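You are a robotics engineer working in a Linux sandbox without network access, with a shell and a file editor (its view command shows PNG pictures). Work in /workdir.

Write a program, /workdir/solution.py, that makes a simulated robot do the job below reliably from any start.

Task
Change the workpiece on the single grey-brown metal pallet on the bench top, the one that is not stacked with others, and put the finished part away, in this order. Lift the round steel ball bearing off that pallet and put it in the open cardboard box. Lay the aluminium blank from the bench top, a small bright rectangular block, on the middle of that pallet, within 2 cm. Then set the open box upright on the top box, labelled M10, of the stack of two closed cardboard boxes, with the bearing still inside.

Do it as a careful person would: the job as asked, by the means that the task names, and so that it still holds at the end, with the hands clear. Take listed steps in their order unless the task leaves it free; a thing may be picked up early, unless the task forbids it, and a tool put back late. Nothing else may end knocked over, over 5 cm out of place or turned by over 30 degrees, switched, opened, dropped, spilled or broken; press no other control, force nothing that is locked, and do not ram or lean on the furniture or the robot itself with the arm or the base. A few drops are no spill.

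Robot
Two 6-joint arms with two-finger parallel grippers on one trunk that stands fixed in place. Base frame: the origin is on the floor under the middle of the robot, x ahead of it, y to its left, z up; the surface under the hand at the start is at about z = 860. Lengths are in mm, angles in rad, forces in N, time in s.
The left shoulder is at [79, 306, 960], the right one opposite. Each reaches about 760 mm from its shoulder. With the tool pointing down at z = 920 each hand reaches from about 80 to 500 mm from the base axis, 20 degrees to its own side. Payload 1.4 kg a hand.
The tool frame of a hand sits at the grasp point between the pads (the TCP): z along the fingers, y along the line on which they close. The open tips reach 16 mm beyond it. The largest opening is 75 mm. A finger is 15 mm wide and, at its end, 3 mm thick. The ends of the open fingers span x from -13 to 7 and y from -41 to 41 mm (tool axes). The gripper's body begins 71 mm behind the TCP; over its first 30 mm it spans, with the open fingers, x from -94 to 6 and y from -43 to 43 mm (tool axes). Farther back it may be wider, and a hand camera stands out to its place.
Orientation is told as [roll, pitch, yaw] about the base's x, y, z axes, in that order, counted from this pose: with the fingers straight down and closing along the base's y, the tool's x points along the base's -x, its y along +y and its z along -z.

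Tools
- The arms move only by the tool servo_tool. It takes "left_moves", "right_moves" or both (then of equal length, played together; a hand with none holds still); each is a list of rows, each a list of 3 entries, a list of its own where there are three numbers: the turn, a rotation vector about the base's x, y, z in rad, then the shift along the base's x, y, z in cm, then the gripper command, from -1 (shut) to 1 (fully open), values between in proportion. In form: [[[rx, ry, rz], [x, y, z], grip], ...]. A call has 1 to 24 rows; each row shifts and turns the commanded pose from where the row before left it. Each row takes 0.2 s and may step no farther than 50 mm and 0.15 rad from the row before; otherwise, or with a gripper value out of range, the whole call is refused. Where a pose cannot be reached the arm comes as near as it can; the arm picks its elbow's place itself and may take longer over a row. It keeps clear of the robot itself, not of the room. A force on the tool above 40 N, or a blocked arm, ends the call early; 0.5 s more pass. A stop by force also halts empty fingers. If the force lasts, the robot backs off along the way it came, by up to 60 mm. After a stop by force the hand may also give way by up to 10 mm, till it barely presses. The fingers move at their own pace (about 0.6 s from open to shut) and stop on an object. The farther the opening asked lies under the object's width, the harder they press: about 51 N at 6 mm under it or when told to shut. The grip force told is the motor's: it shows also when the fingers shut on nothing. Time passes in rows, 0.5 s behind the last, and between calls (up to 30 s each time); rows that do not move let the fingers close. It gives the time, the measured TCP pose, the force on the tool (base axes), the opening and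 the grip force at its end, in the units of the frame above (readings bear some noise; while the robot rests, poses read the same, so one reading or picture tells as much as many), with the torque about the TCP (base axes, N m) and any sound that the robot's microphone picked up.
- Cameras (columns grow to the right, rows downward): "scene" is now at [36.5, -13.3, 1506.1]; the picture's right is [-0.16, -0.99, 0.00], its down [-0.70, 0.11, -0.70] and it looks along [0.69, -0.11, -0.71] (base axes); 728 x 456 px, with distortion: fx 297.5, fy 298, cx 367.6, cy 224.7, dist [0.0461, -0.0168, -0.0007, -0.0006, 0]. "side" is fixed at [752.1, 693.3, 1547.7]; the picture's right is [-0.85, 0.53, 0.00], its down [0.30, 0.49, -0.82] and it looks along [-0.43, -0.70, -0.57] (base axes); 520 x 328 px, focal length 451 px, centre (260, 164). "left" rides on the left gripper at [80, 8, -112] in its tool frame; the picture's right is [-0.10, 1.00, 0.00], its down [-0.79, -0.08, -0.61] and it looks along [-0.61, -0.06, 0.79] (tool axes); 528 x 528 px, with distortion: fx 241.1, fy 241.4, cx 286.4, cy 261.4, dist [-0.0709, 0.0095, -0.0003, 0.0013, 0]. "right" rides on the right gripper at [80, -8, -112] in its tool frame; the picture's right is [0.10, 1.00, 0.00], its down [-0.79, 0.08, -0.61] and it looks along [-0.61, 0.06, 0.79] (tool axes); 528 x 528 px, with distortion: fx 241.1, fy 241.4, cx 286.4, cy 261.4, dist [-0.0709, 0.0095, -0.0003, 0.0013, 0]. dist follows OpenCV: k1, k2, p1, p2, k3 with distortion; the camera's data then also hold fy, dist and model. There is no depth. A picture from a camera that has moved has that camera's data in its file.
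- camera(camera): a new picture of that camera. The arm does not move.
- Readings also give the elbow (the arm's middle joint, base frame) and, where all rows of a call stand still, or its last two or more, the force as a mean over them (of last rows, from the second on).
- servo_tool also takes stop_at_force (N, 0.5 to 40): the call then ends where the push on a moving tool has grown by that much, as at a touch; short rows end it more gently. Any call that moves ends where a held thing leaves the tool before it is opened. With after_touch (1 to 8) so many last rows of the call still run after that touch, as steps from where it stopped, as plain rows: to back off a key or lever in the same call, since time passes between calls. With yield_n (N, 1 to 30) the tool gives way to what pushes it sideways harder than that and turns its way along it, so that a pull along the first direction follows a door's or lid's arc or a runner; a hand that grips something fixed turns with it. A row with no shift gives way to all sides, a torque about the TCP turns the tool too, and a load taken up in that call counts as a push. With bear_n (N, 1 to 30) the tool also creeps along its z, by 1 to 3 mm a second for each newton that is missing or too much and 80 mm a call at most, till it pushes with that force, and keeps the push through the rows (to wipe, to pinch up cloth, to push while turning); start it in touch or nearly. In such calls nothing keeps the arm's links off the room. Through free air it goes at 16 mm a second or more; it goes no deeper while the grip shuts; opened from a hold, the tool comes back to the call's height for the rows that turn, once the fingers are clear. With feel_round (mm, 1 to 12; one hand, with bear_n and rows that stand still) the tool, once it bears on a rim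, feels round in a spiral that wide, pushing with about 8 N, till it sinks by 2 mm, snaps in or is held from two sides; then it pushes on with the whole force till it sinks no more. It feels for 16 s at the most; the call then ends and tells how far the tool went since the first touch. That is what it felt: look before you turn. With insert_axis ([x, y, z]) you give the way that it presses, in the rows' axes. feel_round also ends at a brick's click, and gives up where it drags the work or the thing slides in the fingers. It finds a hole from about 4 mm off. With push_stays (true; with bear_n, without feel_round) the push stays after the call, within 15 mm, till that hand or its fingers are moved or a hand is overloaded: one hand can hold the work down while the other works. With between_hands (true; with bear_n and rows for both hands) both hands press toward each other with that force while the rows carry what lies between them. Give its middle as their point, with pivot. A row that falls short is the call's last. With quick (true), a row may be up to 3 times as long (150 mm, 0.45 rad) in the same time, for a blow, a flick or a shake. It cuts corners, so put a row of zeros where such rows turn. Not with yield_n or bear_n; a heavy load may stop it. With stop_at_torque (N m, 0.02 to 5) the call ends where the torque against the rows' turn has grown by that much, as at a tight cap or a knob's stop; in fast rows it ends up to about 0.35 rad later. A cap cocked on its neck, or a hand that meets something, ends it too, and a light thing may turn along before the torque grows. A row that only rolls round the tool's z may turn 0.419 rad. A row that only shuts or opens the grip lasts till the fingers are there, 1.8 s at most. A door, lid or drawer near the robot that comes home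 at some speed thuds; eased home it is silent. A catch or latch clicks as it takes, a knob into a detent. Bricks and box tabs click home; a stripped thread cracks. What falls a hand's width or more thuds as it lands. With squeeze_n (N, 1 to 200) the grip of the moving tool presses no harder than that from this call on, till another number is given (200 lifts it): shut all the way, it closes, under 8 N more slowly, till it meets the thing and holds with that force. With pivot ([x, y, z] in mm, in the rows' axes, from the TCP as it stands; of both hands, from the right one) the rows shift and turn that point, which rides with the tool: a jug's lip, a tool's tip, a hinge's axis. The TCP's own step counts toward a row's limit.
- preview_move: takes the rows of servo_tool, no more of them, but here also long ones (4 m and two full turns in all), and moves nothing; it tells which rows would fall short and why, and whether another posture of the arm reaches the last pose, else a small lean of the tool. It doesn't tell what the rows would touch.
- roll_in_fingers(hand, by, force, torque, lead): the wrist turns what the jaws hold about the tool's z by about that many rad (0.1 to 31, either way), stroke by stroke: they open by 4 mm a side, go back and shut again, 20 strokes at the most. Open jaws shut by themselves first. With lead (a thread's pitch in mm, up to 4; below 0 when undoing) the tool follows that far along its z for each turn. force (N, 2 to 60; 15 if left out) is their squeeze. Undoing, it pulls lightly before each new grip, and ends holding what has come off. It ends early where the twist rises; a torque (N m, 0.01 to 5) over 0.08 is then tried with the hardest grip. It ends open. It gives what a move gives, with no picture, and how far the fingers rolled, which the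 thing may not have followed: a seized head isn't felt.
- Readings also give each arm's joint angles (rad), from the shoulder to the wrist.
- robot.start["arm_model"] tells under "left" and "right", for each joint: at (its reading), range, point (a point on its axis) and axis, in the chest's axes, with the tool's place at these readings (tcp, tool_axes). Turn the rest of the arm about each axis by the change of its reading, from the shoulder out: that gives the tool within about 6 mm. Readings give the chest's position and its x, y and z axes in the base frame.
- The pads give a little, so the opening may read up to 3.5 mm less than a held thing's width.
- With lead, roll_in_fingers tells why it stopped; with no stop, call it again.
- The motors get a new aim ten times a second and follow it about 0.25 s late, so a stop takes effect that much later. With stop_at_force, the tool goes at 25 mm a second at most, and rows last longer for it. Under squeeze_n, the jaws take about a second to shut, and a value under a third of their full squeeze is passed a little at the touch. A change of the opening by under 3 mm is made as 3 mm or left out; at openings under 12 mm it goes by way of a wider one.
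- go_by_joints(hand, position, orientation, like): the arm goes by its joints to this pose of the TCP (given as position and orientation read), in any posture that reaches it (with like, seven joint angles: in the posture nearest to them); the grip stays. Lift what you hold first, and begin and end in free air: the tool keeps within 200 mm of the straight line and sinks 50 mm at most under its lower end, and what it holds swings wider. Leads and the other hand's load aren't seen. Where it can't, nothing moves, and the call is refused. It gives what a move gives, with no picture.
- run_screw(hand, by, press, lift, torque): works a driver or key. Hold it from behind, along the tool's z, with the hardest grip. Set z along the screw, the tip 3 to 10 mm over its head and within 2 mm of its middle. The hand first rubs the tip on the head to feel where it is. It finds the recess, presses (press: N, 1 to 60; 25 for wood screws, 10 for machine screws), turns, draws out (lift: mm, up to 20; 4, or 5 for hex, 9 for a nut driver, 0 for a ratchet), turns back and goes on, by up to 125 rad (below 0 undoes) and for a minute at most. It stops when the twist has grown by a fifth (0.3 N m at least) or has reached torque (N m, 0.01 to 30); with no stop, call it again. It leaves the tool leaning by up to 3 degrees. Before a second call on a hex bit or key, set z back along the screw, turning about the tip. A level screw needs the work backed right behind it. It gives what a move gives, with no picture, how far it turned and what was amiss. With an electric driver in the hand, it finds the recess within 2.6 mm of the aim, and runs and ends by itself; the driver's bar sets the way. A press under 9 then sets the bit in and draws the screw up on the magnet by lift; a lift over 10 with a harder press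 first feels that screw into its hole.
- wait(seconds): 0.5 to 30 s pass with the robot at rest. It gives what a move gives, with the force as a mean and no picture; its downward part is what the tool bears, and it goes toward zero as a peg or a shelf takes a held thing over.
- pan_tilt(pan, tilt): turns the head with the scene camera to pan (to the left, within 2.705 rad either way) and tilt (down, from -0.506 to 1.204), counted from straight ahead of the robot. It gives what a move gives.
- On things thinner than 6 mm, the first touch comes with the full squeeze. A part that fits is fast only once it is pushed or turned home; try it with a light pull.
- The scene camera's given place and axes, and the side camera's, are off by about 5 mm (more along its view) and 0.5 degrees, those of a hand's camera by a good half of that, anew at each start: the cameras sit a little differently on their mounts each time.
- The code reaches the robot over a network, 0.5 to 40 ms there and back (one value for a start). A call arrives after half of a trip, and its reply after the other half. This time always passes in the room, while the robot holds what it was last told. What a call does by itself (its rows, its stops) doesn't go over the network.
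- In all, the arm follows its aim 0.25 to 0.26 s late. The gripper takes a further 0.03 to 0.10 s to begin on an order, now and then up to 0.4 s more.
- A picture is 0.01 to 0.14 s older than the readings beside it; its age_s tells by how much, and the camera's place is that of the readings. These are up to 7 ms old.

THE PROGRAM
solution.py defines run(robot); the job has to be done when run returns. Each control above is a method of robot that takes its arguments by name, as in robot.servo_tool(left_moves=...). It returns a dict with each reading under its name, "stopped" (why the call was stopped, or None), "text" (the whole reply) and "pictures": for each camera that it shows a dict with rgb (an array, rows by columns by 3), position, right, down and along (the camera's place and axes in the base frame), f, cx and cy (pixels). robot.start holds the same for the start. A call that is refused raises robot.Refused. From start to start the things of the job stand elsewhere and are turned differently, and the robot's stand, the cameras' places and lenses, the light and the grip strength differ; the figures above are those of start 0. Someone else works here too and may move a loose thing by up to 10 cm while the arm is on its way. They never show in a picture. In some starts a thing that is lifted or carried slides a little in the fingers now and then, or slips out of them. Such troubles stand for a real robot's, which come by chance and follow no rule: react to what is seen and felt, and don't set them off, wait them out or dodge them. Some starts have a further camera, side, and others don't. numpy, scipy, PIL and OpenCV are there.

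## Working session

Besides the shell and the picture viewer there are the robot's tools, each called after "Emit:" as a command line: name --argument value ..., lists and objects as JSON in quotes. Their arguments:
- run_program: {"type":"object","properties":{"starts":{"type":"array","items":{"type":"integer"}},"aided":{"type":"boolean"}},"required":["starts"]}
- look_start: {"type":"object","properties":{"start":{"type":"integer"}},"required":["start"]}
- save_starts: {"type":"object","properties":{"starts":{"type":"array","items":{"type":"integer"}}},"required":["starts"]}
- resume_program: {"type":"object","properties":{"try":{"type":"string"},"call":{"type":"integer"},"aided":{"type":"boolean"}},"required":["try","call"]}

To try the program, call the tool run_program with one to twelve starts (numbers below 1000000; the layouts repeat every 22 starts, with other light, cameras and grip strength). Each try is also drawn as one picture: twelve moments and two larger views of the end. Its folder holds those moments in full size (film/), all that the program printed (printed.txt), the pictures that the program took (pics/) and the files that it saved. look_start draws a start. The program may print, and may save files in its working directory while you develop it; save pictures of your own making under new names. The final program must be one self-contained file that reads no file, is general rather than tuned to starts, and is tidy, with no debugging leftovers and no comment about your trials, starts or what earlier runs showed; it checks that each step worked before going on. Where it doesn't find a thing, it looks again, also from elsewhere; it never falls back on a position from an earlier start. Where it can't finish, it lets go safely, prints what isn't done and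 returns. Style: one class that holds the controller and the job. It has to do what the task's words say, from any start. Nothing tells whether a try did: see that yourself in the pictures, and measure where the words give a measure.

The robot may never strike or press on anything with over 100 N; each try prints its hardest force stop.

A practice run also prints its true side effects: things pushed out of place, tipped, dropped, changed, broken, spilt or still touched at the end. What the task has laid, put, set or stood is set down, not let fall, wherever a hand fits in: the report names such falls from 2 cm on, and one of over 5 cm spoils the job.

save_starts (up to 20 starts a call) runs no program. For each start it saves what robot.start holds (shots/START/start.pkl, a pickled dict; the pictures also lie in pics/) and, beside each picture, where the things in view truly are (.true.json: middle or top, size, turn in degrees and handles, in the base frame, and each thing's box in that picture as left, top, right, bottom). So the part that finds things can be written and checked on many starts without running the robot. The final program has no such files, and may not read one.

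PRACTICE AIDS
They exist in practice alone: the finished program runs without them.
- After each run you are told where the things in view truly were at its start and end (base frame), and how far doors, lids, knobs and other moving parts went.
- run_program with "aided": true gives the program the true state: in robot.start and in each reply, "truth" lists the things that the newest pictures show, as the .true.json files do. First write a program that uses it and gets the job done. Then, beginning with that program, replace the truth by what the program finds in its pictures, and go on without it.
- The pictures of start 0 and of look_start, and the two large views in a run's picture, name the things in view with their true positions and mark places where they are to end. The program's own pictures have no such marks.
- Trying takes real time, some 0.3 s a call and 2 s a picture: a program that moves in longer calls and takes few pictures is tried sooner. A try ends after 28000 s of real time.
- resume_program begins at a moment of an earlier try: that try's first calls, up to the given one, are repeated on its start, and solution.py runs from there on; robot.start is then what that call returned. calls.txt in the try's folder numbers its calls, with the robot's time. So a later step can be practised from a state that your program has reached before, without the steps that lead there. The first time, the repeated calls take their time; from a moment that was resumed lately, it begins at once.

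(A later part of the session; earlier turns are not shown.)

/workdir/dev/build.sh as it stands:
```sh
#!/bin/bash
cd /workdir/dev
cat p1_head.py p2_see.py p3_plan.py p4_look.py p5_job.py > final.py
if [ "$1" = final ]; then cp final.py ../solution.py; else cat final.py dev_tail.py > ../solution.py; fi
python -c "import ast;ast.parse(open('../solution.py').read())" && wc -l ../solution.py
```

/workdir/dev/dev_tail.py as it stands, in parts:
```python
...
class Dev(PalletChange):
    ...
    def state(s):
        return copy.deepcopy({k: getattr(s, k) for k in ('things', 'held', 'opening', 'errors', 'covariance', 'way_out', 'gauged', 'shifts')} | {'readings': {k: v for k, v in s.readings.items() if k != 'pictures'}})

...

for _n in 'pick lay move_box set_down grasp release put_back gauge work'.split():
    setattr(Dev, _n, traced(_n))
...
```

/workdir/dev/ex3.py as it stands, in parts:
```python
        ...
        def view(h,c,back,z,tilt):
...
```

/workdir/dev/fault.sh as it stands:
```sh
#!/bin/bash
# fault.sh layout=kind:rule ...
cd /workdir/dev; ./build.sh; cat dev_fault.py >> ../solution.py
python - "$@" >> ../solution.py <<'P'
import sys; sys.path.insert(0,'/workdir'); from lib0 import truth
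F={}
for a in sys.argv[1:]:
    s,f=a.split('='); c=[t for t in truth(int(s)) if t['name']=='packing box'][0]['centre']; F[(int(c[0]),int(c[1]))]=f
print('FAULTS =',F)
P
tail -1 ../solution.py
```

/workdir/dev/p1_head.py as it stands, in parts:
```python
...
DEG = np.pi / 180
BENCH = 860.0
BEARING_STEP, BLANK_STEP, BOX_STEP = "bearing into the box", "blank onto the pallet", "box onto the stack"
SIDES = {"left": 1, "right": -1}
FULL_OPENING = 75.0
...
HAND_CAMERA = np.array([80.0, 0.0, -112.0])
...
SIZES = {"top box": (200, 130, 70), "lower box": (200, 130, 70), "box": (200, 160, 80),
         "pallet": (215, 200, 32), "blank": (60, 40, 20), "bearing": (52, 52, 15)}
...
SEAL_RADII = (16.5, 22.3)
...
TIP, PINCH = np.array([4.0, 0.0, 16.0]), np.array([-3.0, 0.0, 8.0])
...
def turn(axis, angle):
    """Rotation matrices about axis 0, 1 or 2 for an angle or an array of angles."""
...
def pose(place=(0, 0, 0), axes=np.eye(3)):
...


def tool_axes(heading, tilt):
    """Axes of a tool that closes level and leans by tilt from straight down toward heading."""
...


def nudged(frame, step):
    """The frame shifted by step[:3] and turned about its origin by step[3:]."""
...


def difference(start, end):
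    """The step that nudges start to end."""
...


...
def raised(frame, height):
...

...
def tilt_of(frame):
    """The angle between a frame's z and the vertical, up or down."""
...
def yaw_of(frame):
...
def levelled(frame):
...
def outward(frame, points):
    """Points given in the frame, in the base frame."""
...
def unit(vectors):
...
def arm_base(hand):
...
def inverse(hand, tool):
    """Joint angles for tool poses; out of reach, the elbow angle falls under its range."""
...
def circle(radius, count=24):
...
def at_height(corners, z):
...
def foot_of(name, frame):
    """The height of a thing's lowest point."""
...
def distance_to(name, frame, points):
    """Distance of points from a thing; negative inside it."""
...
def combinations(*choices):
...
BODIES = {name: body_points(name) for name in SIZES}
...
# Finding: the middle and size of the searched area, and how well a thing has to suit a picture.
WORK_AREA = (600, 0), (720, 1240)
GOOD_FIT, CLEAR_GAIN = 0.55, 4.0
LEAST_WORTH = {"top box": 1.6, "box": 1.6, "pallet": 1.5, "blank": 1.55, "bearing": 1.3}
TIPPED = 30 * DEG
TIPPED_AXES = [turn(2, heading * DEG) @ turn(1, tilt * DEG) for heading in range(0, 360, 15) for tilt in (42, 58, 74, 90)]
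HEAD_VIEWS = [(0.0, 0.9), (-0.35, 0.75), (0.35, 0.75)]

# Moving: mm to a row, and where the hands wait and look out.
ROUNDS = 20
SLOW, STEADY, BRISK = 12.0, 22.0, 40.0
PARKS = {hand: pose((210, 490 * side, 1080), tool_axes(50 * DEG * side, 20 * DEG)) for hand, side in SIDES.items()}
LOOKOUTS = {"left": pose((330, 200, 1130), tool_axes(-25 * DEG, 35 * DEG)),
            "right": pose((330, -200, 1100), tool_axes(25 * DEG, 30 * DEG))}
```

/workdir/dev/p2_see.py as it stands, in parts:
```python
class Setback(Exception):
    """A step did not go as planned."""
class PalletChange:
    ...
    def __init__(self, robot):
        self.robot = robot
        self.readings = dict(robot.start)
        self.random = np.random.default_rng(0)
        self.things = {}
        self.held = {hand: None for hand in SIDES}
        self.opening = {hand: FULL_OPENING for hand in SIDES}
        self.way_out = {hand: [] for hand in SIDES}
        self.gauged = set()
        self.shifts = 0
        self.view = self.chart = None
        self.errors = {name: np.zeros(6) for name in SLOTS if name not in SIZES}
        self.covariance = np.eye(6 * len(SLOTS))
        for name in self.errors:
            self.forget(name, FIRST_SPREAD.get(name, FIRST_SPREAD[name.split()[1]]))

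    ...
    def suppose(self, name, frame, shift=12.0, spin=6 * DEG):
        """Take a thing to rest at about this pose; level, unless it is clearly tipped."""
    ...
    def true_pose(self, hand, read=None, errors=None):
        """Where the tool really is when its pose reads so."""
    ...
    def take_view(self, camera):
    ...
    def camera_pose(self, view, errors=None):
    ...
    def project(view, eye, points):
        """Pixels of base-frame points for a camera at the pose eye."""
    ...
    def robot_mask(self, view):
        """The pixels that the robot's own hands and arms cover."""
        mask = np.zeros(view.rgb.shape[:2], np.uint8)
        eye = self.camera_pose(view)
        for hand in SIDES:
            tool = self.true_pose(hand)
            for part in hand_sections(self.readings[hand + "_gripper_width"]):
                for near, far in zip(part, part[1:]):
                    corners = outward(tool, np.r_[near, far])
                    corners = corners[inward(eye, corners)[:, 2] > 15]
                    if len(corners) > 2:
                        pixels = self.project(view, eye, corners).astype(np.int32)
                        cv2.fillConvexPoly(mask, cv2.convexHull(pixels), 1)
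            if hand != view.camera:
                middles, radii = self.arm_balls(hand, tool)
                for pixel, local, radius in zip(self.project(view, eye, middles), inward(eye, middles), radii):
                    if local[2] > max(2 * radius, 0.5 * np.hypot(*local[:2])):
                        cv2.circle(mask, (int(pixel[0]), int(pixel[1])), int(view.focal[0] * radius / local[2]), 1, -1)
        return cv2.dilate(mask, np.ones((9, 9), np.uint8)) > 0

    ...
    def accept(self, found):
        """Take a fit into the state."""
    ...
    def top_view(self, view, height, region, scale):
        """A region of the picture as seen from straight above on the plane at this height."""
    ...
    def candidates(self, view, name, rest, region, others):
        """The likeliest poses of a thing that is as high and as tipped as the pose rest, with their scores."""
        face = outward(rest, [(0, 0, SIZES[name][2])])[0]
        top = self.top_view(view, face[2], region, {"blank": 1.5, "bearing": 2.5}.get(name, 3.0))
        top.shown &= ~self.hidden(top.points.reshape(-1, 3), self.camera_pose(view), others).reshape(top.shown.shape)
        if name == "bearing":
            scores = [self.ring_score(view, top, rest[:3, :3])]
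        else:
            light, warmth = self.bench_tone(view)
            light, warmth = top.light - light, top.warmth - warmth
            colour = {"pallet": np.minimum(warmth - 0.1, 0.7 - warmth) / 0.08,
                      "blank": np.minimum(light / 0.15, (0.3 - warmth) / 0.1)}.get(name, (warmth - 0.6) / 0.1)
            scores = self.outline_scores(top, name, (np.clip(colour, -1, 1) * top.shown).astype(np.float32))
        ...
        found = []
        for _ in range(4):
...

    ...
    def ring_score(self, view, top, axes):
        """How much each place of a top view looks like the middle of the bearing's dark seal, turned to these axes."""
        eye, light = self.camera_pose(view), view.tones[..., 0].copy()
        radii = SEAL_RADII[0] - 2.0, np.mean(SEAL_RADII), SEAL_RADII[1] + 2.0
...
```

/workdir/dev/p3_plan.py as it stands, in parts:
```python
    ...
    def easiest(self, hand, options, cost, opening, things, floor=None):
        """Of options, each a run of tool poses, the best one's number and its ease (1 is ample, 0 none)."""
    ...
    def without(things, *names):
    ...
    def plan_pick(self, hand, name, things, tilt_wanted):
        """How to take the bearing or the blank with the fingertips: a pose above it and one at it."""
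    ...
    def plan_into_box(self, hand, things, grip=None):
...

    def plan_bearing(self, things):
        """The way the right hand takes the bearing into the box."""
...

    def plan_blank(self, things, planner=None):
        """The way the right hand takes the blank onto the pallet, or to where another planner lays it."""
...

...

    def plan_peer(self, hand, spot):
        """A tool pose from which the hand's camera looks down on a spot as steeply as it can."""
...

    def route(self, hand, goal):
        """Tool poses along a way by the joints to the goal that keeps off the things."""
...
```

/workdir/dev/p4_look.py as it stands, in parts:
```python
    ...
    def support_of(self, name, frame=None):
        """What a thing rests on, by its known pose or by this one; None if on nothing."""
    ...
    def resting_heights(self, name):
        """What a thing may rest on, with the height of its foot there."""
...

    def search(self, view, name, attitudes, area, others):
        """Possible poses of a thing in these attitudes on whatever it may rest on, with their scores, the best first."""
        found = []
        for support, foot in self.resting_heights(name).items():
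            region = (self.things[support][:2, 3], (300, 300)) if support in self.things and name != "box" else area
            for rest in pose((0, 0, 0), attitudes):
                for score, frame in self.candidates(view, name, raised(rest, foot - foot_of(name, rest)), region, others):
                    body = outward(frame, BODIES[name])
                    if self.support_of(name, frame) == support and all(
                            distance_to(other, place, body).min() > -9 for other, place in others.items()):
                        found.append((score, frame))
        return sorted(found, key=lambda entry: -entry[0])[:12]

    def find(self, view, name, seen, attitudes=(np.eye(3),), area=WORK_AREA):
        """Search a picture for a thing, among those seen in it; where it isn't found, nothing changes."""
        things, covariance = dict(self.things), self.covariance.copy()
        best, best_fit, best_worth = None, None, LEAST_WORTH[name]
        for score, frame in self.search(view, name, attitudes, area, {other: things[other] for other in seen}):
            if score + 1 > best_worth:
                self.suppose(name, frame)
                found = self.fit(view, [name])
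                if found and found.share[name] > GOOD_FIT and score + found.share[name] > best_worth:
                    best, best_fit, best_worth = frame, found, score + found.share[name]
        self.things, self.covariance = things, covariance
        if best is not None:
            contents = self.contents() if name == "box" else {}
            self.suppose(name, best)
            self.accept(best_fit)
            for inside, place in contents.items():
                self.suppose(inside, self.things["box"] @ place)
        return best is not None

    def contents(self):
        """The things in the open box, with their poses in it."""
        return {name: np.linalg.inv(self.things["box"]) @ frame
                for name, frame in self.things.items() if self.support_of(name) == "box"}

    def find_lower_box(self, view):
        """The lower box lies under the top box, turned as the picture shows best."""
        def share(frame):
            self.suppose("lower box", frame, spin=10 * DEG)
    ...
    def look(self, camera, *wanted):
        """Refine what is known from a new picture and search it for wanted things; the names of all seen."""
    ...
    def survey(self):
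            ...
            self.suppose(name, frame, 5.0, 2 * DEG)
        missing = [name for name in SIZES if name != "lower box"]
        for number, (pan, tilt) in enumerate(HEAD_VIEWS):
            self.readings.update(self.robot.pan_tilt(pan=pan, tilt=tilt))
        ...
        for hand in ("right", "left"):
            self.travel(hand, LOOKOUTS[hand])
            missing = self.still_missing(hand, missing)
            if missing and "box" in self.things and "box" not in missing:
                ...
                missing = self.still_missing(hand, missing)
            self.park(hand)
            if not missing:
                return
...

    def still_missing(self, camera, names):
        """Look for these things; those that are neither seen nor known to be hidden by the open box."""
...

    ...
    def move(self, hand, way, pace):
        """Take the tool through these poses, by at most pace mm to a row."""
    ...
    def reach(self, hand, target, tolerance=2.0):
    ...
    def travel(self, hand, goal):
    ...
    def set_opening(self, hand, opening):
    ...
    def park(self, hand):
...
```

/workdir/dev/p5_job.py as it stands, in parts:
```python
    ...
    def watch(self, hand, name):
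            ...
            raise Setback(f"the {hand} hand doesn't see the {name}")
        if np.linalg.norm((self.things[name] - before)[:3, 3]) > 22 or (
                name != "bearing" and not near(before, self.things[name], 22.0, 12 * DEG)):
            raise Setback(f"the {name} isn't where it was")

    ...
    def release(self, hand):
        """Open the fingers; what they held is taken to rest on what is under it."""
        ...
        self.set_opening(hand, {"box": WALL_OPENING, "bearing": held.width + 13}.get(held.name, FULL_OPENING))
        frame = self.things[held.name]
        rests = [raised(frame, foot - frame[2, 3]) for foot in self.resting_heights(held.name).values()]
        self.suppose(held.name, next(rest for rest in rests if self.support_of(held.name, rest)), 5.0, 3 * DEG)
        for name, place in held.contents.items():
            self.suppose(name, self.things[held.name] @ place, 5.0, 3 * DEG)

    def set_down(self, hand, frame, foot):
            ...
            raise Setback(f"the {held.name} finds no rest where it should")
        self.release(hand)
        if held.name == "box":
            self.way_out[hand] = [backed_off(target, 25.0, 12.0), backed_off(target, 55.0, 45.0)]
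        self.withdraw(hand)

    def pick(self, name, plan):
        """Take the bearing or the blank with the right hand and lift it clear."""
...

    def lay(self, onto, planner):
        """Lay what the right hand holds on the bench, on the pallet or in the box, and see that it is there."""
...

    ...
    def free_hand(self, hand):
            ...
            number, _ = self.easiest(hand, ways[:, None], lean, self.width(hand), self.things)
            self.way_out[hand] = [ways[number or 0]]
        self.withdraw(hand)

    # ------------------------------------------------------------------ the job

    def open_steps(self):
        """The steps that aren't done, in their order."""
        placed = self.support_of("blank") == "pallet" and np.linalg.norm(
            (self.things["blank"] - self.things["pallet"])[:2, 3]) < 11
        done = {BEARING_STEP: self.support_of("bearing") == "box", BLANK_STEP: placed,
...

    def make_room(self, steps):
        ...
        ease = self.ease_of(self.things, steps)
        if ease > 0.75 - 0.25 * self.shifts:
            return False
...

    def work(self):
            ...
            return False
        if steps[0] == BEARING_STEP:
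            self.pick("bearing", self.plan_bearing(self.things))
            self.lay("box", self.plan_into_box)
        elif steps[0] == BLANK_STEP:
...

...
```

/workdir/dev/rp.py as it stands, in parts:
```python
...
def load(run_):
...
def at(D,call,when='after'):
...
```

```bash
cd /workdir/dev; python - <<'P'
def sub(f,a,b,n=1):
    s=open(f).read(); assert s.count(a)==n,(f,a,s.count(a)); open(f,'w').write(s.replace(a,b))
def cut(f,a,b,new):
    s=open(f).read(); i=s.index(a); j=s.index(b,i); open(f,'w').write(s[:i]+new+s[j:])
sub('p1_head.py','''TIPPED = 30 * DEG
TIPPED_AXES = [turn(2, heading * DEG) @ turn(1, tilt * DEG) for heading in range(0, 360, 15) for tilt in (42, 58, 74, 90)]
HEAD_VIEWS = [(0.0, 0.9), (-0.35, 0.75), (0.35, 0.75)]
''','''HEAD_VIEWS = [(0.0, 0.9), (-0.35, 0.75), (0.35, 0.75)]

# A bearing that has fallen may lean or stand on its rim.
TIPPED = 30 * DEG
TIPPED_AXES = [turn(2, way * DEG) @ turn(1, tilt * DEG) for way in range(0, 360, 15) for tilt in (42, 58, 74, 90)]
PUSH_HEIGHT = 39.0
''')
sub('p1_head.py','"bearing": 1.3}','"bearing": 1.5}')
sub('p2_see.py','''        self.gauged = set()
''','''        self.gauged, self.fallen = set(), set()
''')
cut('p4_look.py','    def search(self','    def contents(self','''    def search(self, view, name, attitudes, area, others):
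        """Scored poses of a thing in these attitudes, on whatever it may rest and clear of others, the best first."""
        found = []
        for support, foot in self.resting_heights(name).items():
            region = (self.things[support][:2, 3], (300, 300)) if support in self.things and name != "box" else area
            for axes in attitudes:
                rest = pose((0, 0, foot - foot_of(name, pose(axes=axes))), axes)
                for score, frame in self.candidates(view, name, rest, region, others):
                    body = outward(frame, BODIES[name])
                    free = all(distance_to(other, place, body).min() > -9 for other, place in others.items())
                    if free and self.support_of(name, frame) == support:
                        found.append((score, frame))
        return sorted(found, key=lambda entry: -entry[0])[:12]

    def adopt(self, view, name, found):
        """Take a thing to be at the one of the scored poses that fits best; if none fits, nothing changes."""
        things, covariance = dict(self.things), self.covariance.copy()
        best, best_fit, best_worth = None, None, LEAST_WORTH[name]
        for score, frame in found:
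            if score + 1 > best_worth:
                self.suppose(name, frame)
                fit = self.fit(view, [name])
                if fit and fit.share[name] > GOOD_FIT and score + fit.share[name] > best_worth:
                    best, best_fit, best_worth = frame, fit, score + fit.share[name]
        self.things, self.covariance = things, covariance
        if best is not None:
            contents = self.contents() if name == "box" else {}
            self.suppose(name, best)
            self.accept(best_fit)
            for inside, place in contents.items():
                self.suppose(inside, self.things["box"] @ place)
        return best is not None

    def find(self, view, name, seen):
        """Search a picture for a thing; a hand also searches ahead of its fingers for the bearing tipped."""
        others = {other: self.things[other] for other in seen}
        if self.adopt(view, name, self.search(view, name, [np.eye(3)], WORK_AREA, others)):
            return True
        if name != "bearing" or view.camera not in SIDES:
            return False
        tool = self.true_pose(view.camera)
        ahead = tool[:2, 3] + tool[:2, 2] * (BENCH - tool[2, 3]) / tool[2, 2]
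        return self.adopt(view, name, self.search(view, name, TIPPED_AXES, (ahead, (400, 400)), others))

    def tipped(self, name):
        return name in self.things and tilt_of(self.things[name]) > TIPPED

''')
sub('p4_look.py','''        missing = [name for name in SIZES if name != "lower box"]
''','''        missing = [name for name in SIZES if name != "lower box" and not self.tipped(name)]
''')
cut('p4_look.py','''            self.travel(hand, LOOKOUTS[hand])
            missing =''','''            self.park(hand)
            if not missing''','''            for tool in self.viewpoints(hand):
                self.travel(hand, tool)
                missing = self.still_missing(hand, missing)
                if not missing:
                    break
''')
sub('p4_look.py','''    def still_missing(self''','''    def viewpoints(self, hand):
        """Tool poses for looks over the bench, into the open box, and from several sides between box and pallet."""
        yield LOOKOUTS[hand]
        if "box" in self.things:
            yield self.plan_peer(hand, raised(self.things["box"], SIZES["box"][2])[:3, 3], 0.0, 0.0)
            if "pallet" in self.things:
                gap = (self.things["box"] + self.things["pallet"])[:3, 3] / 2
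                for swing, slant in ((-55, 45), (0, 25), (45, 45)):
                    yield self.plan_peer(hand, gap, swing * SIDES[hand] * DEG, slant * DEG)

    def still_missing(self''')
cut('p3_plan.py','    def plan_peer(self','    def route(self','''    def plan_peer(self, hand, spot, swing, slant):
        """A tool pose from which the hand's camera sees a spot, swung off the arm's line and slanted off the plumb."""
        toward = spot - arm_base(hand)
        heading = np.arctan2(toward[1], toward[0]) + swing
        distance, tilt, off_axis = combinations(np.arange(220, 401, 30.0), np.arange(16, 49, 4) * DEG, (0, 15 * DEG))
        axes, sight = tool_axes(heading, tilt), tool_axes(heading, tilt + off_axis)[:, :, 2]
        tools = pose(spot - distance[:, None] * sight - axes @ HAND_CAMERA, axes)
        cost = 2 * np.abs(tilt + off_axis - slant) - off_axis
        number, _ = self.easiest(hand, tools[:, None], cost, FULL_OPENING, self.things)
        return LOOKOUTS[hand] if number is None else tools[number]

''')
cut('p3_plan.py','    def plan_bearing(self','    def plan_blank(self','''    def plan_topple(self, hand, things):
        """Tool poses by which the shut fingertips come down behind the tipped bearing and push it over."""
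        thing = things["bearing"]
        middle = outward(thing, [(0, 0, SIZES["bearing"][2] / 2)])[0]
        middle[2] = foot_of("bearing", thing) + PUSH_HEIGHT
        facing = unit(thing[:3, 2] * (1, 1, 0)) * np.copysign(1, thing[2, 2])
        sides = (1, -1) if tilt_of(thing) > 75 * DEG else (1,)
        side, heading, tilt = combinations(sides, np.arange(-90, 136, 15) * DEG, np.arange(0, 41, 8) * DEG)
        axes = tool_axes(heading, tilt)
        pushes = [pose(middle + along * side[:, None] * facing - axes @ TIP, axes) for along in np.linspace(-48, 20, 9)]
        options = np.stack([raised(pushes[0], 50.0), *pushes, raised(pushes[-1], 50.0)], 1)
        cost = 0.5 * np.abs(tilt - 16 * DEG) + 0.15 * np.abs(inverse(hand, pushes[0])[:, 5])
        k, ease = self.easiest(hand, options, cost, 0.0, self.without(things, "bearing"), middle[2] - 7)
        return SimpleNamespace(way=None if k is None else options[k, [0, 1, -2, -1]], ease=ease)

    def plan_bearing(self, things):
        """The way the right hand takes the bearing into the box, or first pushes it flat."""
        drop = self.plan_into_box("right", things)
        if drop.ease <= 0:
            return drop
        if self.tipped("bearing"):
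            plan = self.plan_topple("right", things)
        else:
            plan = self.plan_pick("right", "bearing", things, drop.tilt)
        plan.ease = min(plan.ease, drop.ease)
        return plan

''')
cut('p5_job.py','''        if np.linalg.norm((self.things[name] - before)''','''            raise Setback(f"the {name} isn't where''','''        change = difference(before, self.things[name])
        turned = tilt_of(self.things[name]) if name == "bearing" else np.linalg.norm(change[3:])
        if np.linalg.norm(change[:3]) > 22 or turned > 12 * DEG:
''')
cut('p5_job.py','''        frame = self.things[held.name]
        rests''','''        for name, place in held.contents''','''        frame = levelled(self.things[held.name])
        for support, foot in self.resting_heights(held.name).items():
            self.suppose(held.name, raised(frame, foot - frame[2, 3]), 5.0, 3 * DEG)
            if self.support_of(held.name) == support:
                break
''')
sub('p5_job.py','''        self.release(hand)
        if held.name == "box":
''','''        self.release(hand)
        self.fallen.discard(held.name)
        if held.name == "box":
''')
sub('p5_job.py','''    def lay(self, onto, planner):''','''    def topple(self, plan):
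        """Push the tipped bearing over; it has to be found anew then."""
        if plan.ease <= 0:
            raise Setback("the tipped bearing cannot be reached")
        above, behind, beyond, clear = plan.way
        self.set_opening("right", 0.0)
        self.travel("right", above)
        self.look("right")
        del self.things["bearing"]
        self.way_out["right"] = [above]
        self.reach("right", behind)
        self.way_out["right"] = [clear]
        self.move("right", [beyond], SLOW)

    def lay(self, onto, planner):''')
sub('p5_job.py','''            self.way_out[hand] = [ways[number or 0]]
''','''            self.way_out[hand] = [ways[number or 0]]
            if held.name != "box":
                self.fallen.add(held.name)
                del self.things[held.name]
''')
sub('p5_job.py','''        placed = self.support_of("blank") == "pallet" and np.linalg.norm(
''','''        placed = self.support_of("blank") == "pallet" and "blank" not in self.fallen and np.linalg.norm(
''')
sub('p5_job.py','if ease > 0.75 - 0.25 * self.shifts:','if ease > max(0.75 - 0.25 * self.shifts, 0):')
sub('p5_job.py','''        if steps[0] == BEARING_STEP:
            self.pick("bearing", self.plan_bearing(self.things))
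''','''        if steps[0] != BEARING_STEP and "bearing" in self.fallen:
            # It fell into the box; where the hand fits in, it is taken up and set down properly.
            self.fallen.remove("bearing")
            if not self.tipped("bearing") and self.plan_bearing(self.things).ease > 0.2:
                steps.insert(0, BEARING_STEP)
        if steps[0] == BEARING_STEP and self.tipped("bearing"):
            self.topple(self.plan_bearing(self.things))
        elif steps[0] == BEARING_STEP:
            self.pick("bearing", self.plan_bearing(self.things))
''')
sub('dev_tail.py',"'pick lay move_box","'pick topple lay move_box")
sub('dev_tail.py',"'gauged', 'shifts')","'gauged', 'shifts', 'fallen')")
P
./build.sh; cat > t_worth.py <<'P'
# worth of true and best false candidates in logged pictures
from rp import *
from multiprocessing import Pool
NM={'packing box':'box','pallet':'pallet','ball bearing':'bearing','aluminium blank':'blank'}
def truth_of(rep):
    out={}
    for t in rep.get('truth') or []:
        n=NM.get(t['name']) or (t['name']=='stud box' and ('top box' if t['centre'][2]>930 else None))
        if n and not (n=='pallet' and (t['centre'][1]<-480 or t['centre'][0]>700)): out[n]=t
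    return out
def job(d):
    D=pickle.load(open(d+'/log.pkl','rb')); out=[]
    S=[s for s in D['snaps'] if s['camera']=='scene' and len(s['wanted'])>3]
    for sn in [S[0],S[-1]] if len(S)>1 else S:
        J,_=at(D,sn['call'],'before'); J.things={}; v=J.take_view('scene'); T=truth_of(sn['rep'])
        for name in ('top box','box','pallet','blank','bearing'):
            things,cov=dict(J.things),J.covariance.copy(); good=bad=0; C=J.search(v,name,[np.eye(3)],WORK_AREA,dict(J.things))
            for sc,fr in C[:5]:
                J.suppose(name,fr); f=J.fit(v,[name])
                if not f: continue
                F=nudged(J.things[name],f.steps[-6:]); w=sc+f.share[name] if f.share[name]>GOOD_FIT else 0
                ok=name in T and np.linalg.norm(outward(F,[(-9*(name=='pallet'),0,SIZES[name][2]/2)])[0]-T[name]['centre'])<26 and (name=='bearing' or abs(np.sin(yaw_of(F)-T[name]['yaw']*DEG))<0.15)
                if ok: good=max(good,w)
                else: bad=max(bad,w)
            J.things,J.covariance=things,cov; J.adopt(v,name,C)
            out.append((name,good,bad,d.split('/')[-1],sn['call'],name in T and T[name]['centre'][2]))
    return out
if __name__=='__main__':
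    ds=[d for p in sys.argv[1:] for d in sorted(glob.glob('/workdir/runs/%s*'%p))]
    with Pool(2) as p: R=sum(p.map(job,ds,1),[])
    pickle.dump(R,open('/tmp/worth.pkl','wb'))
    for name in ('top box','box','pallet','blank','bearing'):
        r=[x for x in R if x[0]==name]; z=[x for x in r if x[1]==0]
        print(name,len(r),'unseen',len(z),[(x[3],x[4],x[5]) for x in z if not (name=='bearing' and x[5] in (871,1011,False)) and not (name=='top box' and x[4]>60)][:8])
        print('   lowest true',[('%.2f'%x[1],x[3],x[4]) for x in sorted([x for x in r if x[1]],key=lambda x:x[1])[:6]])
        print('   highest false',[('%.2f/%.2f'%(x[2],x[1]),x[3],x[4]) for x in sorted(r,key=lambda x:-x[2])[:5]])
P
time OMP_NUM_THREADS=1 python t_worth.py 009 010 011 012 013
```

```text
1699 ../solution.py
top box 99 unseen 35 []
   lowest true [('1.22', '009_start8', 209), ('1.88', '012_start5', 6), ('1.90', '011_start133', 6), ('1.90', '012_start3', 6), ('1.91', '011_start146', 6), ('1.93', '010_start113', 6)]
   highest false [('1.72/2.05', '011_start143', 6), ('1.67/2.08', '013_start29', 6), ('1.66/1.96', '011_start153', 6), ('1.65/2.08', '013_start33', 6), ('1.63/1.98', '009_start21', 4)]
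box 99 unseen 36 [('009_start11', 200, 1040.0), ('009_start13', 171, 1040.0), ('009_start14', 205, 1040.0), ('009_start16', 189, 1040.0), ('009_start21', 187, 1040.0), ('009_start8', 209, 1040.0), ('010_start112', 156, 1040.0), ('010_start113', 149, 1040.0)]
   lowest true [('1.76', '010_start113', 6), ('1.83', '012_start2', 289), ('1.84', '013_start28', 55), ('1.85', '011_start146', 6), ('1.85', '012_start3', 6), ('1.85', '012_start2', 6)]
   highest false [('1.46/0.00', '009_start16', 189), ('1.44/0.00', '011_start169', 181), ('1.44/1.87', '011_start151', 6), ('1.42/1.92', '009_start14', 4), ('1.41/1.90', '013_start26', 6)]
pallet 99 unseen 0 []
   lowest true [('1.55', '013_start28', 6), ('1.58', '013_start28', 55), ('1.66', '013_start22', 6), ('1.69', '013_start22', 27), ('1.72', '010_start130', 6), ('1.72', '009_start13', 4)]
   highest false [('1.57/1.83', '010_start113', 149), ('1.40/1.72', '009_start13', 4), ('1.39/1.58', '013_start28', 55), ('1.38/1.85', '011_start151', 6), ('1.37/1.92', '011_start151', 162)]
blank 99 unseen 0 []
   lowest true [('1.81', '012_start7', 6), ('1.86', '011_start146', 6), ('1.86', '012_start2', 6), ('1.87', '013_start24', 6), ('1.88', '009_start21', 4), ('1.88', '012_start7', 113)]
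   highest false [('1.51/2.01', '011_start169', 6), ('1.50/1.98', '011_start169', 181), ('1.47/1.93', '009_start14', 4), ('1.46/2.06', '009_start8', 209), ('1.45/2.00', '009_start8', 4)]
bearing 99 unseen 36 []
   lowest true [('0.96', '012_start7', 113), ('1.48', '009_start13', 4), ('1.52', '013_start32', 6), ('1.56', '013_start34', 58), ('1.59', '011_start146', 6), ('1.60', '013_start22', 6)]
   highest false [('1.34/1.94', '013_start25', 6), ('1.28/1.94', '013_start25', 47), ('1.26/0.00', '010_start112', 156), ('1.25/0.00', '010_start119', 163), ('1.24/1.97', '010_start112', 6)]
real	6m10.502s
user	11m46.860s
sys	0m13.022s
```

```bash
cd /workdir/dev; cat > t_ring.py <<'P'
from t_worth import *
VAR=[(2.5,2.0,0.12),(1.5,2.0,0.12),(1.5,2.5,0.12),(2.5,2.5,0.07),(1.5,2.5,0.07),(2.5,3.0,0.07),(2.5,2.5,0.04),(2.5,3.0,0.04)]
def job(d):
    D=pickle.load(open(d+'/log.pkl','rb')); sn=[s for s in D['snaps'] if s['camera']=='scene' and len(s['wanted'])>3][0]
    J,_=at(D,sn['call']); v=J.take_view('scene'); T=truth_of(sn['rep'])['bearing']['centre']; eye=J.camera_pose(v); light=v.tones[...,0].copy(); out=[]
    for sc,off,norm in VAR:
        def score(h,region):
            top=J.top_view(v,h,region,sc); dips=[]
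            for way in at_height(circle(1.0,12),0):
                a,s,b=(cv2.remap(light,J.project(v,eye,top.points+r*way).astype(np.float32),None,cv2.INTER_LINEAR) for r in (16.5-off,19.4,22.3+off)); dips+=[a-s,b-s]
            return np.clip(np.array(dips)/norm,-1,1).mean(0)*top.shown,top
        good=score(907,(T[:2],(60,60)))[0].max()
        if sc>2:
            s,top=score(875,WORK_AREA); bad=s[np.linalg.norm(top.points[...,:2]-T[:2],axis=2)>80].max()
        else: bad=0
        out.append((good,bad))
    return out
if __name__=='__main__':
    ds=[d for p in sys.argv[1:] for d in sorted(glob.glob('/workdir/runs/%s*'%p))]
    with Pool(2) as p: R=np.array(p.map(job,ds,1))
    for k,va in enumerate(VAR): print(va,'true',np.sort(R[:,k,0])[:5],'false',np.sort(R[:,k,1])[::-1][:5],'least gap %.2f'%(R[:,k,0]-R[:,k,1]).min())
P
time OMP_NUM_THREADS=1 python t_ring.py 009 010 011 012 013
```

```text
(2.5, 2.0, 0.12) true [0.67 0.68 0.69 0.69 0.72] false [0.66 0.64 0.62 0.6  0.6 ] least gap 0.19
(1.5, 2.0, 0.12) true [0.67 0.69 0.72 0.78 0.79] false [0. 0. 0. 0. 0.] least gap 0.67
(1.5, 2.5, 0.12) true [0.67 0.69 0.73 0.78 0.79] false [0. 0. 0. 0. 0.] least gap 0.67
(2.5, 2.5, 0.07) true [0.72 0.77 0.78 0.8  0.82] false [0.76 0.76 0.75 0.75 0.73] least gap 0.08
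(1.5, 2.5, 0.07) true [0.72 0.8  0.82 0.87 0.87] false [0. 0. 0. 0. 0.] least gap 0.72
(2.5, 3.0, 0.07) true [0.68 0.77 0.77 0.78 0.79] false [0.79 0.78 0.78 0.77 0.75] least gap 0.00
(2.5, 2.5, 0.04) true [0.72 0.79 0.8  0.83 0.86] false [0.81 0.81 0.8  0.8  0.79] least gap -0.01
(2.5, 3.0, 0.04) true [0.66 0.79 0.82 0.83 0.83] false [0.84 0.83 0.82 0.82 0.82] least gap -0.11
real	0m25.647s
user	0m47.744s
sys	0m2.317s
```

```bash
cd /workdir/dev; cat > ed.py <<'P'
def sub(f,a,b,n=1):
    s=open(f).read(); assert s.count(a)==n,(f,a,s.count(a)); open(f,'w').write(s.replace(a,b))
def cut(f,a,b,new):
    s=open(f).read(); i=s.index(a); j=s.index(b,i) if b else len(s); open(f,'w').write(s[:i]+new+s[j:])
P
python - <<'P'
from ed import *
sub('p1_head.py','"pallet": 1.5, "blank": 1.55, "bearing": 1.5}','"pallet": 1.42, "blank": 1.58, "bearing": 1.45}')
sub('p1_head.py','''WORK_AREA = (600, 0), (720, 1240)
''','''WORK_AREA = (600, 0), (720, 1240)
FARTHEST = 810.0
''')
sub('p2_see.py','{"blank": 1.5, "bearing": 2.5}','{"blank": 1.5, "bearing": 2.0}')
cut('p2_see.py','''        eye, light = self.camera_pose(view), view.tones''',None,'''        eye = self.camera_pose(view)
        facing = top.shown & (unit(eye[:3, 3] - top.points) @ axes[:, 2] > 0.25)
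        score, middles = np.zeros(facing.shape), top.points[facing]
        for way in at_height(circle(1.0, 12), 0) @ axes.T:
            inner, seal, outer = (
                ndimage.map_coordinates(view.tones[..., 0].T, self.project(view, eye, middles + radius * way).T, order=1)
                for radius in (SEAL_RADII[0] - 2, np.mean(SEAL_RADII), SEAL_RADII[1] + 2))
            score[facing] += np.clip([inner - seal, outer - seal], -0.12, 0.12).mean(0) / 0.12 / 12
        return score
''')
sub('p4_look.py','''                    if free and self.support_of(name, frame) == support:
''','''                    distance = min(np.linalg.norm(frame[:3, 3] - arm_base(hand)) for hand in SIDES)
                    if free and distance < FARTHEST and self.support_of(name, frame) == support:
''')
P
./build.sh; sed -i 's/Pool(4)/Pool(2)/' t_tip.py; OMP_NUM_THREADS=1 python t_tip.py 013_start24:73 013_start29:77,80,83 013_start25:68,71 | cut -c1-110; ./fault.sh 2=drop:bedge10 3=drop:bedge14 4=drop:bedge18 7=drop:brim2 8=drop:brim-6 0=drop:bedge6 6=drop:bedge12 9=drop:bedge8 12=drop:bedge16 10=drop:brim0 1=drop:brim-12 5=drop:brim-30
```

```text
1701 ../solution.py
013_start24 73 right truth [546.0, -99.0, 883.0] tilt 137
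    flat 0.4s worth 0.87 (0.43 0.43/126) err [ 280. -128.  -16.] tilt 0 dir 20
    tip 11.1s worth 1.82 (0.86 0.96/243) err [  7. -14.  -0.] tilt 43 dir 93
    tip 11.1s worth 1.41 (0.49 0.91/237) err [13. -2.  1.] tilt 77 dir -112
013_start29 77 scene truth [487.0, -63.0, 886.0] tilt 90
    flat 0.8s worth 0.94 (0.43 0.51/47) err [ 27.  -2. -18.] tilt 0 dir -31
    tip 14.5s worth 1.18 (0.64 0.54/80) err [ 6. -9. -3.] tilt 43 dir 104
    tip 14.5s worth 1.06 (0.62 0.45/92) err [ 7.  2. -0.] tilt 57 dir -136
013_start29 80 right truth [487.0, -63.0, 886.0] tilt 90
    flat 0.4s worth 0.86 (0.43 0.42/280) err [  5.  -1. -19.] tilt 0 dir 17
    tip 11.3s worth 1.95 (1.00 0.95/347) err [-0. -4. -0.] tilt 90 dir -122
    tip 11.3s worth 1.53 (0.57 0.95/347) err [-0. -4. -1.] tilt 89 dir -122
013_start29 83 left truth [487.0, -63.0, 886.0] tilt 90
    flat 0.4s worth 0.97 (0.46 0.51/197) err [ 18. -35. -18.] tilt 0 dir 173
    tip 11.9s worth 1.35 (0.77 0.58/184) err [129. -93.  33.] tilt 89 dir 166
    tip 11.9s worth 1.31 (0.76 0.55/187) err [116. -90.  33.] tilt 57 dir 93
013_start25 68 scene truth [606.0, -113.0, 886.0] tilt 90
    flat 0.8s worth 0.91 (0.40 0.51/88) err [  74. -244.  -18.] tilt 0 dir 140
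    tip 15.2s worth 1.13 (0.51 0.62/115) err [-211. -150.    1.] tilt 74 dir 119
    tip 15.2s worth 0.98 (0.47 0.51/127) err [-203. -150.   -3.] tilt 42 dir 178
013_start25 71 right truth [606.0, -113.0, 886.0] tilt 90
    flat 0.4s worth 0.88 (0.43 0.45/127) err [ 197. -166.  -19.] tilt 0 dir 155
    tip 12.2s worth 1.06 (0.56 0.50/269) err [  84. -233.    2.] tilt 74 dir 164
    tip 12.2s worth 1.05 (0.57 0.48/273) err [  79. -234.    1.] tilt 55 dir 136

1701 ../solution.py
FAULTS = {(590, 64): 'drop:bedge10', (578, 11): 'drop:bedge14', (607, 11): 'drop:bedge18', (576, -6): 'drop:brim2', (614, 98): 'drop:brim-6', (544, -12): 'drop:bedge6', (624, 3): 'drop:bedge12', (617, -11): 'drop:bedge8', (538, 18): 'drop:bedge16', (557, 81): 'drop:brim0', (571, 32): 'drop:brim-12', (561, -24): 'drop:brim-30'}
```

```bash
cd /workdir; ls dev runs | head -120; wc -l solution.py dev/p*.py; tail -30 solution.py
```

```text
dev:
alt1.py
bak1
base.py
build.sh
cal0.py
dev_fault.py
dev_tail.py
ed.py
ex1.py
ex2.py
ex3.py
f0.py
fault.sh
final.py
fit0.py
g0.py
old1.py
p1_head.py
p2_see.py
p3_plan.py
p4_look.py
p5_job.py
rp.py
t_all.py
t_c2.py
t_c28.py
t_chart.py
t_e.py
t_end.py
t_find.py
t_fric.py
t_hand.py
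t_health.py
t_hold.py
t_hold2.py
t_j.py
t_lay.py
t_low.py
t_moved.py
t_plan.py
t_ring.py
t_s.py
t_st.py
t_survey.py
t_tip.py
t_worth.py
vis0.py

runs:
003_start0
004_start0
005_start0
006_start1
006_start12
006_start13
006_start15
006_start19
006_start2
006_start21
006_start4
006_start5
006_start9
007_start0
008_start1
008_start13
008_start15
008_start19
009_start11
009_start13
009_start14
009_start16
009_start21
009_start8
010_start112
010_start113
010_start114
010_start115
010_start116
010_start117
010_start119
010_start120
010_start122
010_start127
010_start128
010_start130
011_start132
011_start133
011_start140
011_start143
011_start145
011_start146
011_start147
011_start148
011_start151
011_start153
011_start167
011_start169
012_start10
012_start12
012_start17
012_start2
012_start3
012_start5
012_start7
012_start9
013_start22
013_start23
013_start24
013_start25
013_start26
013_start28
013_start29
013_start30
013_start31
013_start32
013_start33
013_start34
  1760 solution.py
   335 dev/p1_head.py
   388 dev/p2_see.py
   326 dev/p3_plan.py
   277 dev/p4_look.py
   269 dev/p5_job.py
  3355 total
        if h == 'right': s.park(h)
    print([t for t in s.robot.last_pic['truth'] if NAMES.get(t['name']) == name])
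    raise KeyError('study done')


def faulty_move(s, hand, way, pace):
    held = s.held_now = s.held[hand]
    if not hasattr(s, 'fault'):
        t = truth_of(s.robot.start)['box']['centre']
        s.fault = FAULTS.get((int(t[0]), int(t[1]))); s.note('FAULT', s.fault)
    if held and s.fault:
        kind, rule = s.fault.split(':'); name, test = RULES[rule]
        if held.name == name:
            poses = [s.true_pose(hand)] + list(way)
            for i, (a, b) in enumerate(zip(poses, poses[1:])):
                for p in line(a, b, 30):
                    if test(s, p @ held.grip):
                        s.fault = None
                        _move(s, hand, list(way[:i]) + [p], pace); s.settle(hand, p, 4.0)
                        if kind in ('drop', 'study'):
                            s.opening[hand] = min(held.width + 16, 75); s.servo(hand, [np.zeros(6)] * 4)
                            s.set_opening(hand, 0.0)
                        if kind == 'study':
                            study(s, hand, name)
                        raise Setback('own fault')
    _move(s, hand, way, pace)


Dev.move = faulty_move
FAULTS = {(590, 64): 'drop:bedge10', (578, 11): 'drop:bedge14', (607, 11): 'drop:bedge18', (576, -6): 'drop:brim2', (614, 98): 'drop:brim-6', (544, -12): 'drop:bedge6', (624, 3): 'drop:bedge12', (617, -11): 'drop:bedge8', (538, 18): 'drop:bedge16', (557, 81): 'drop:brim0', (571, 32): 'drop:brim-12', (561, -24): 'drop:brim-30'}
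```

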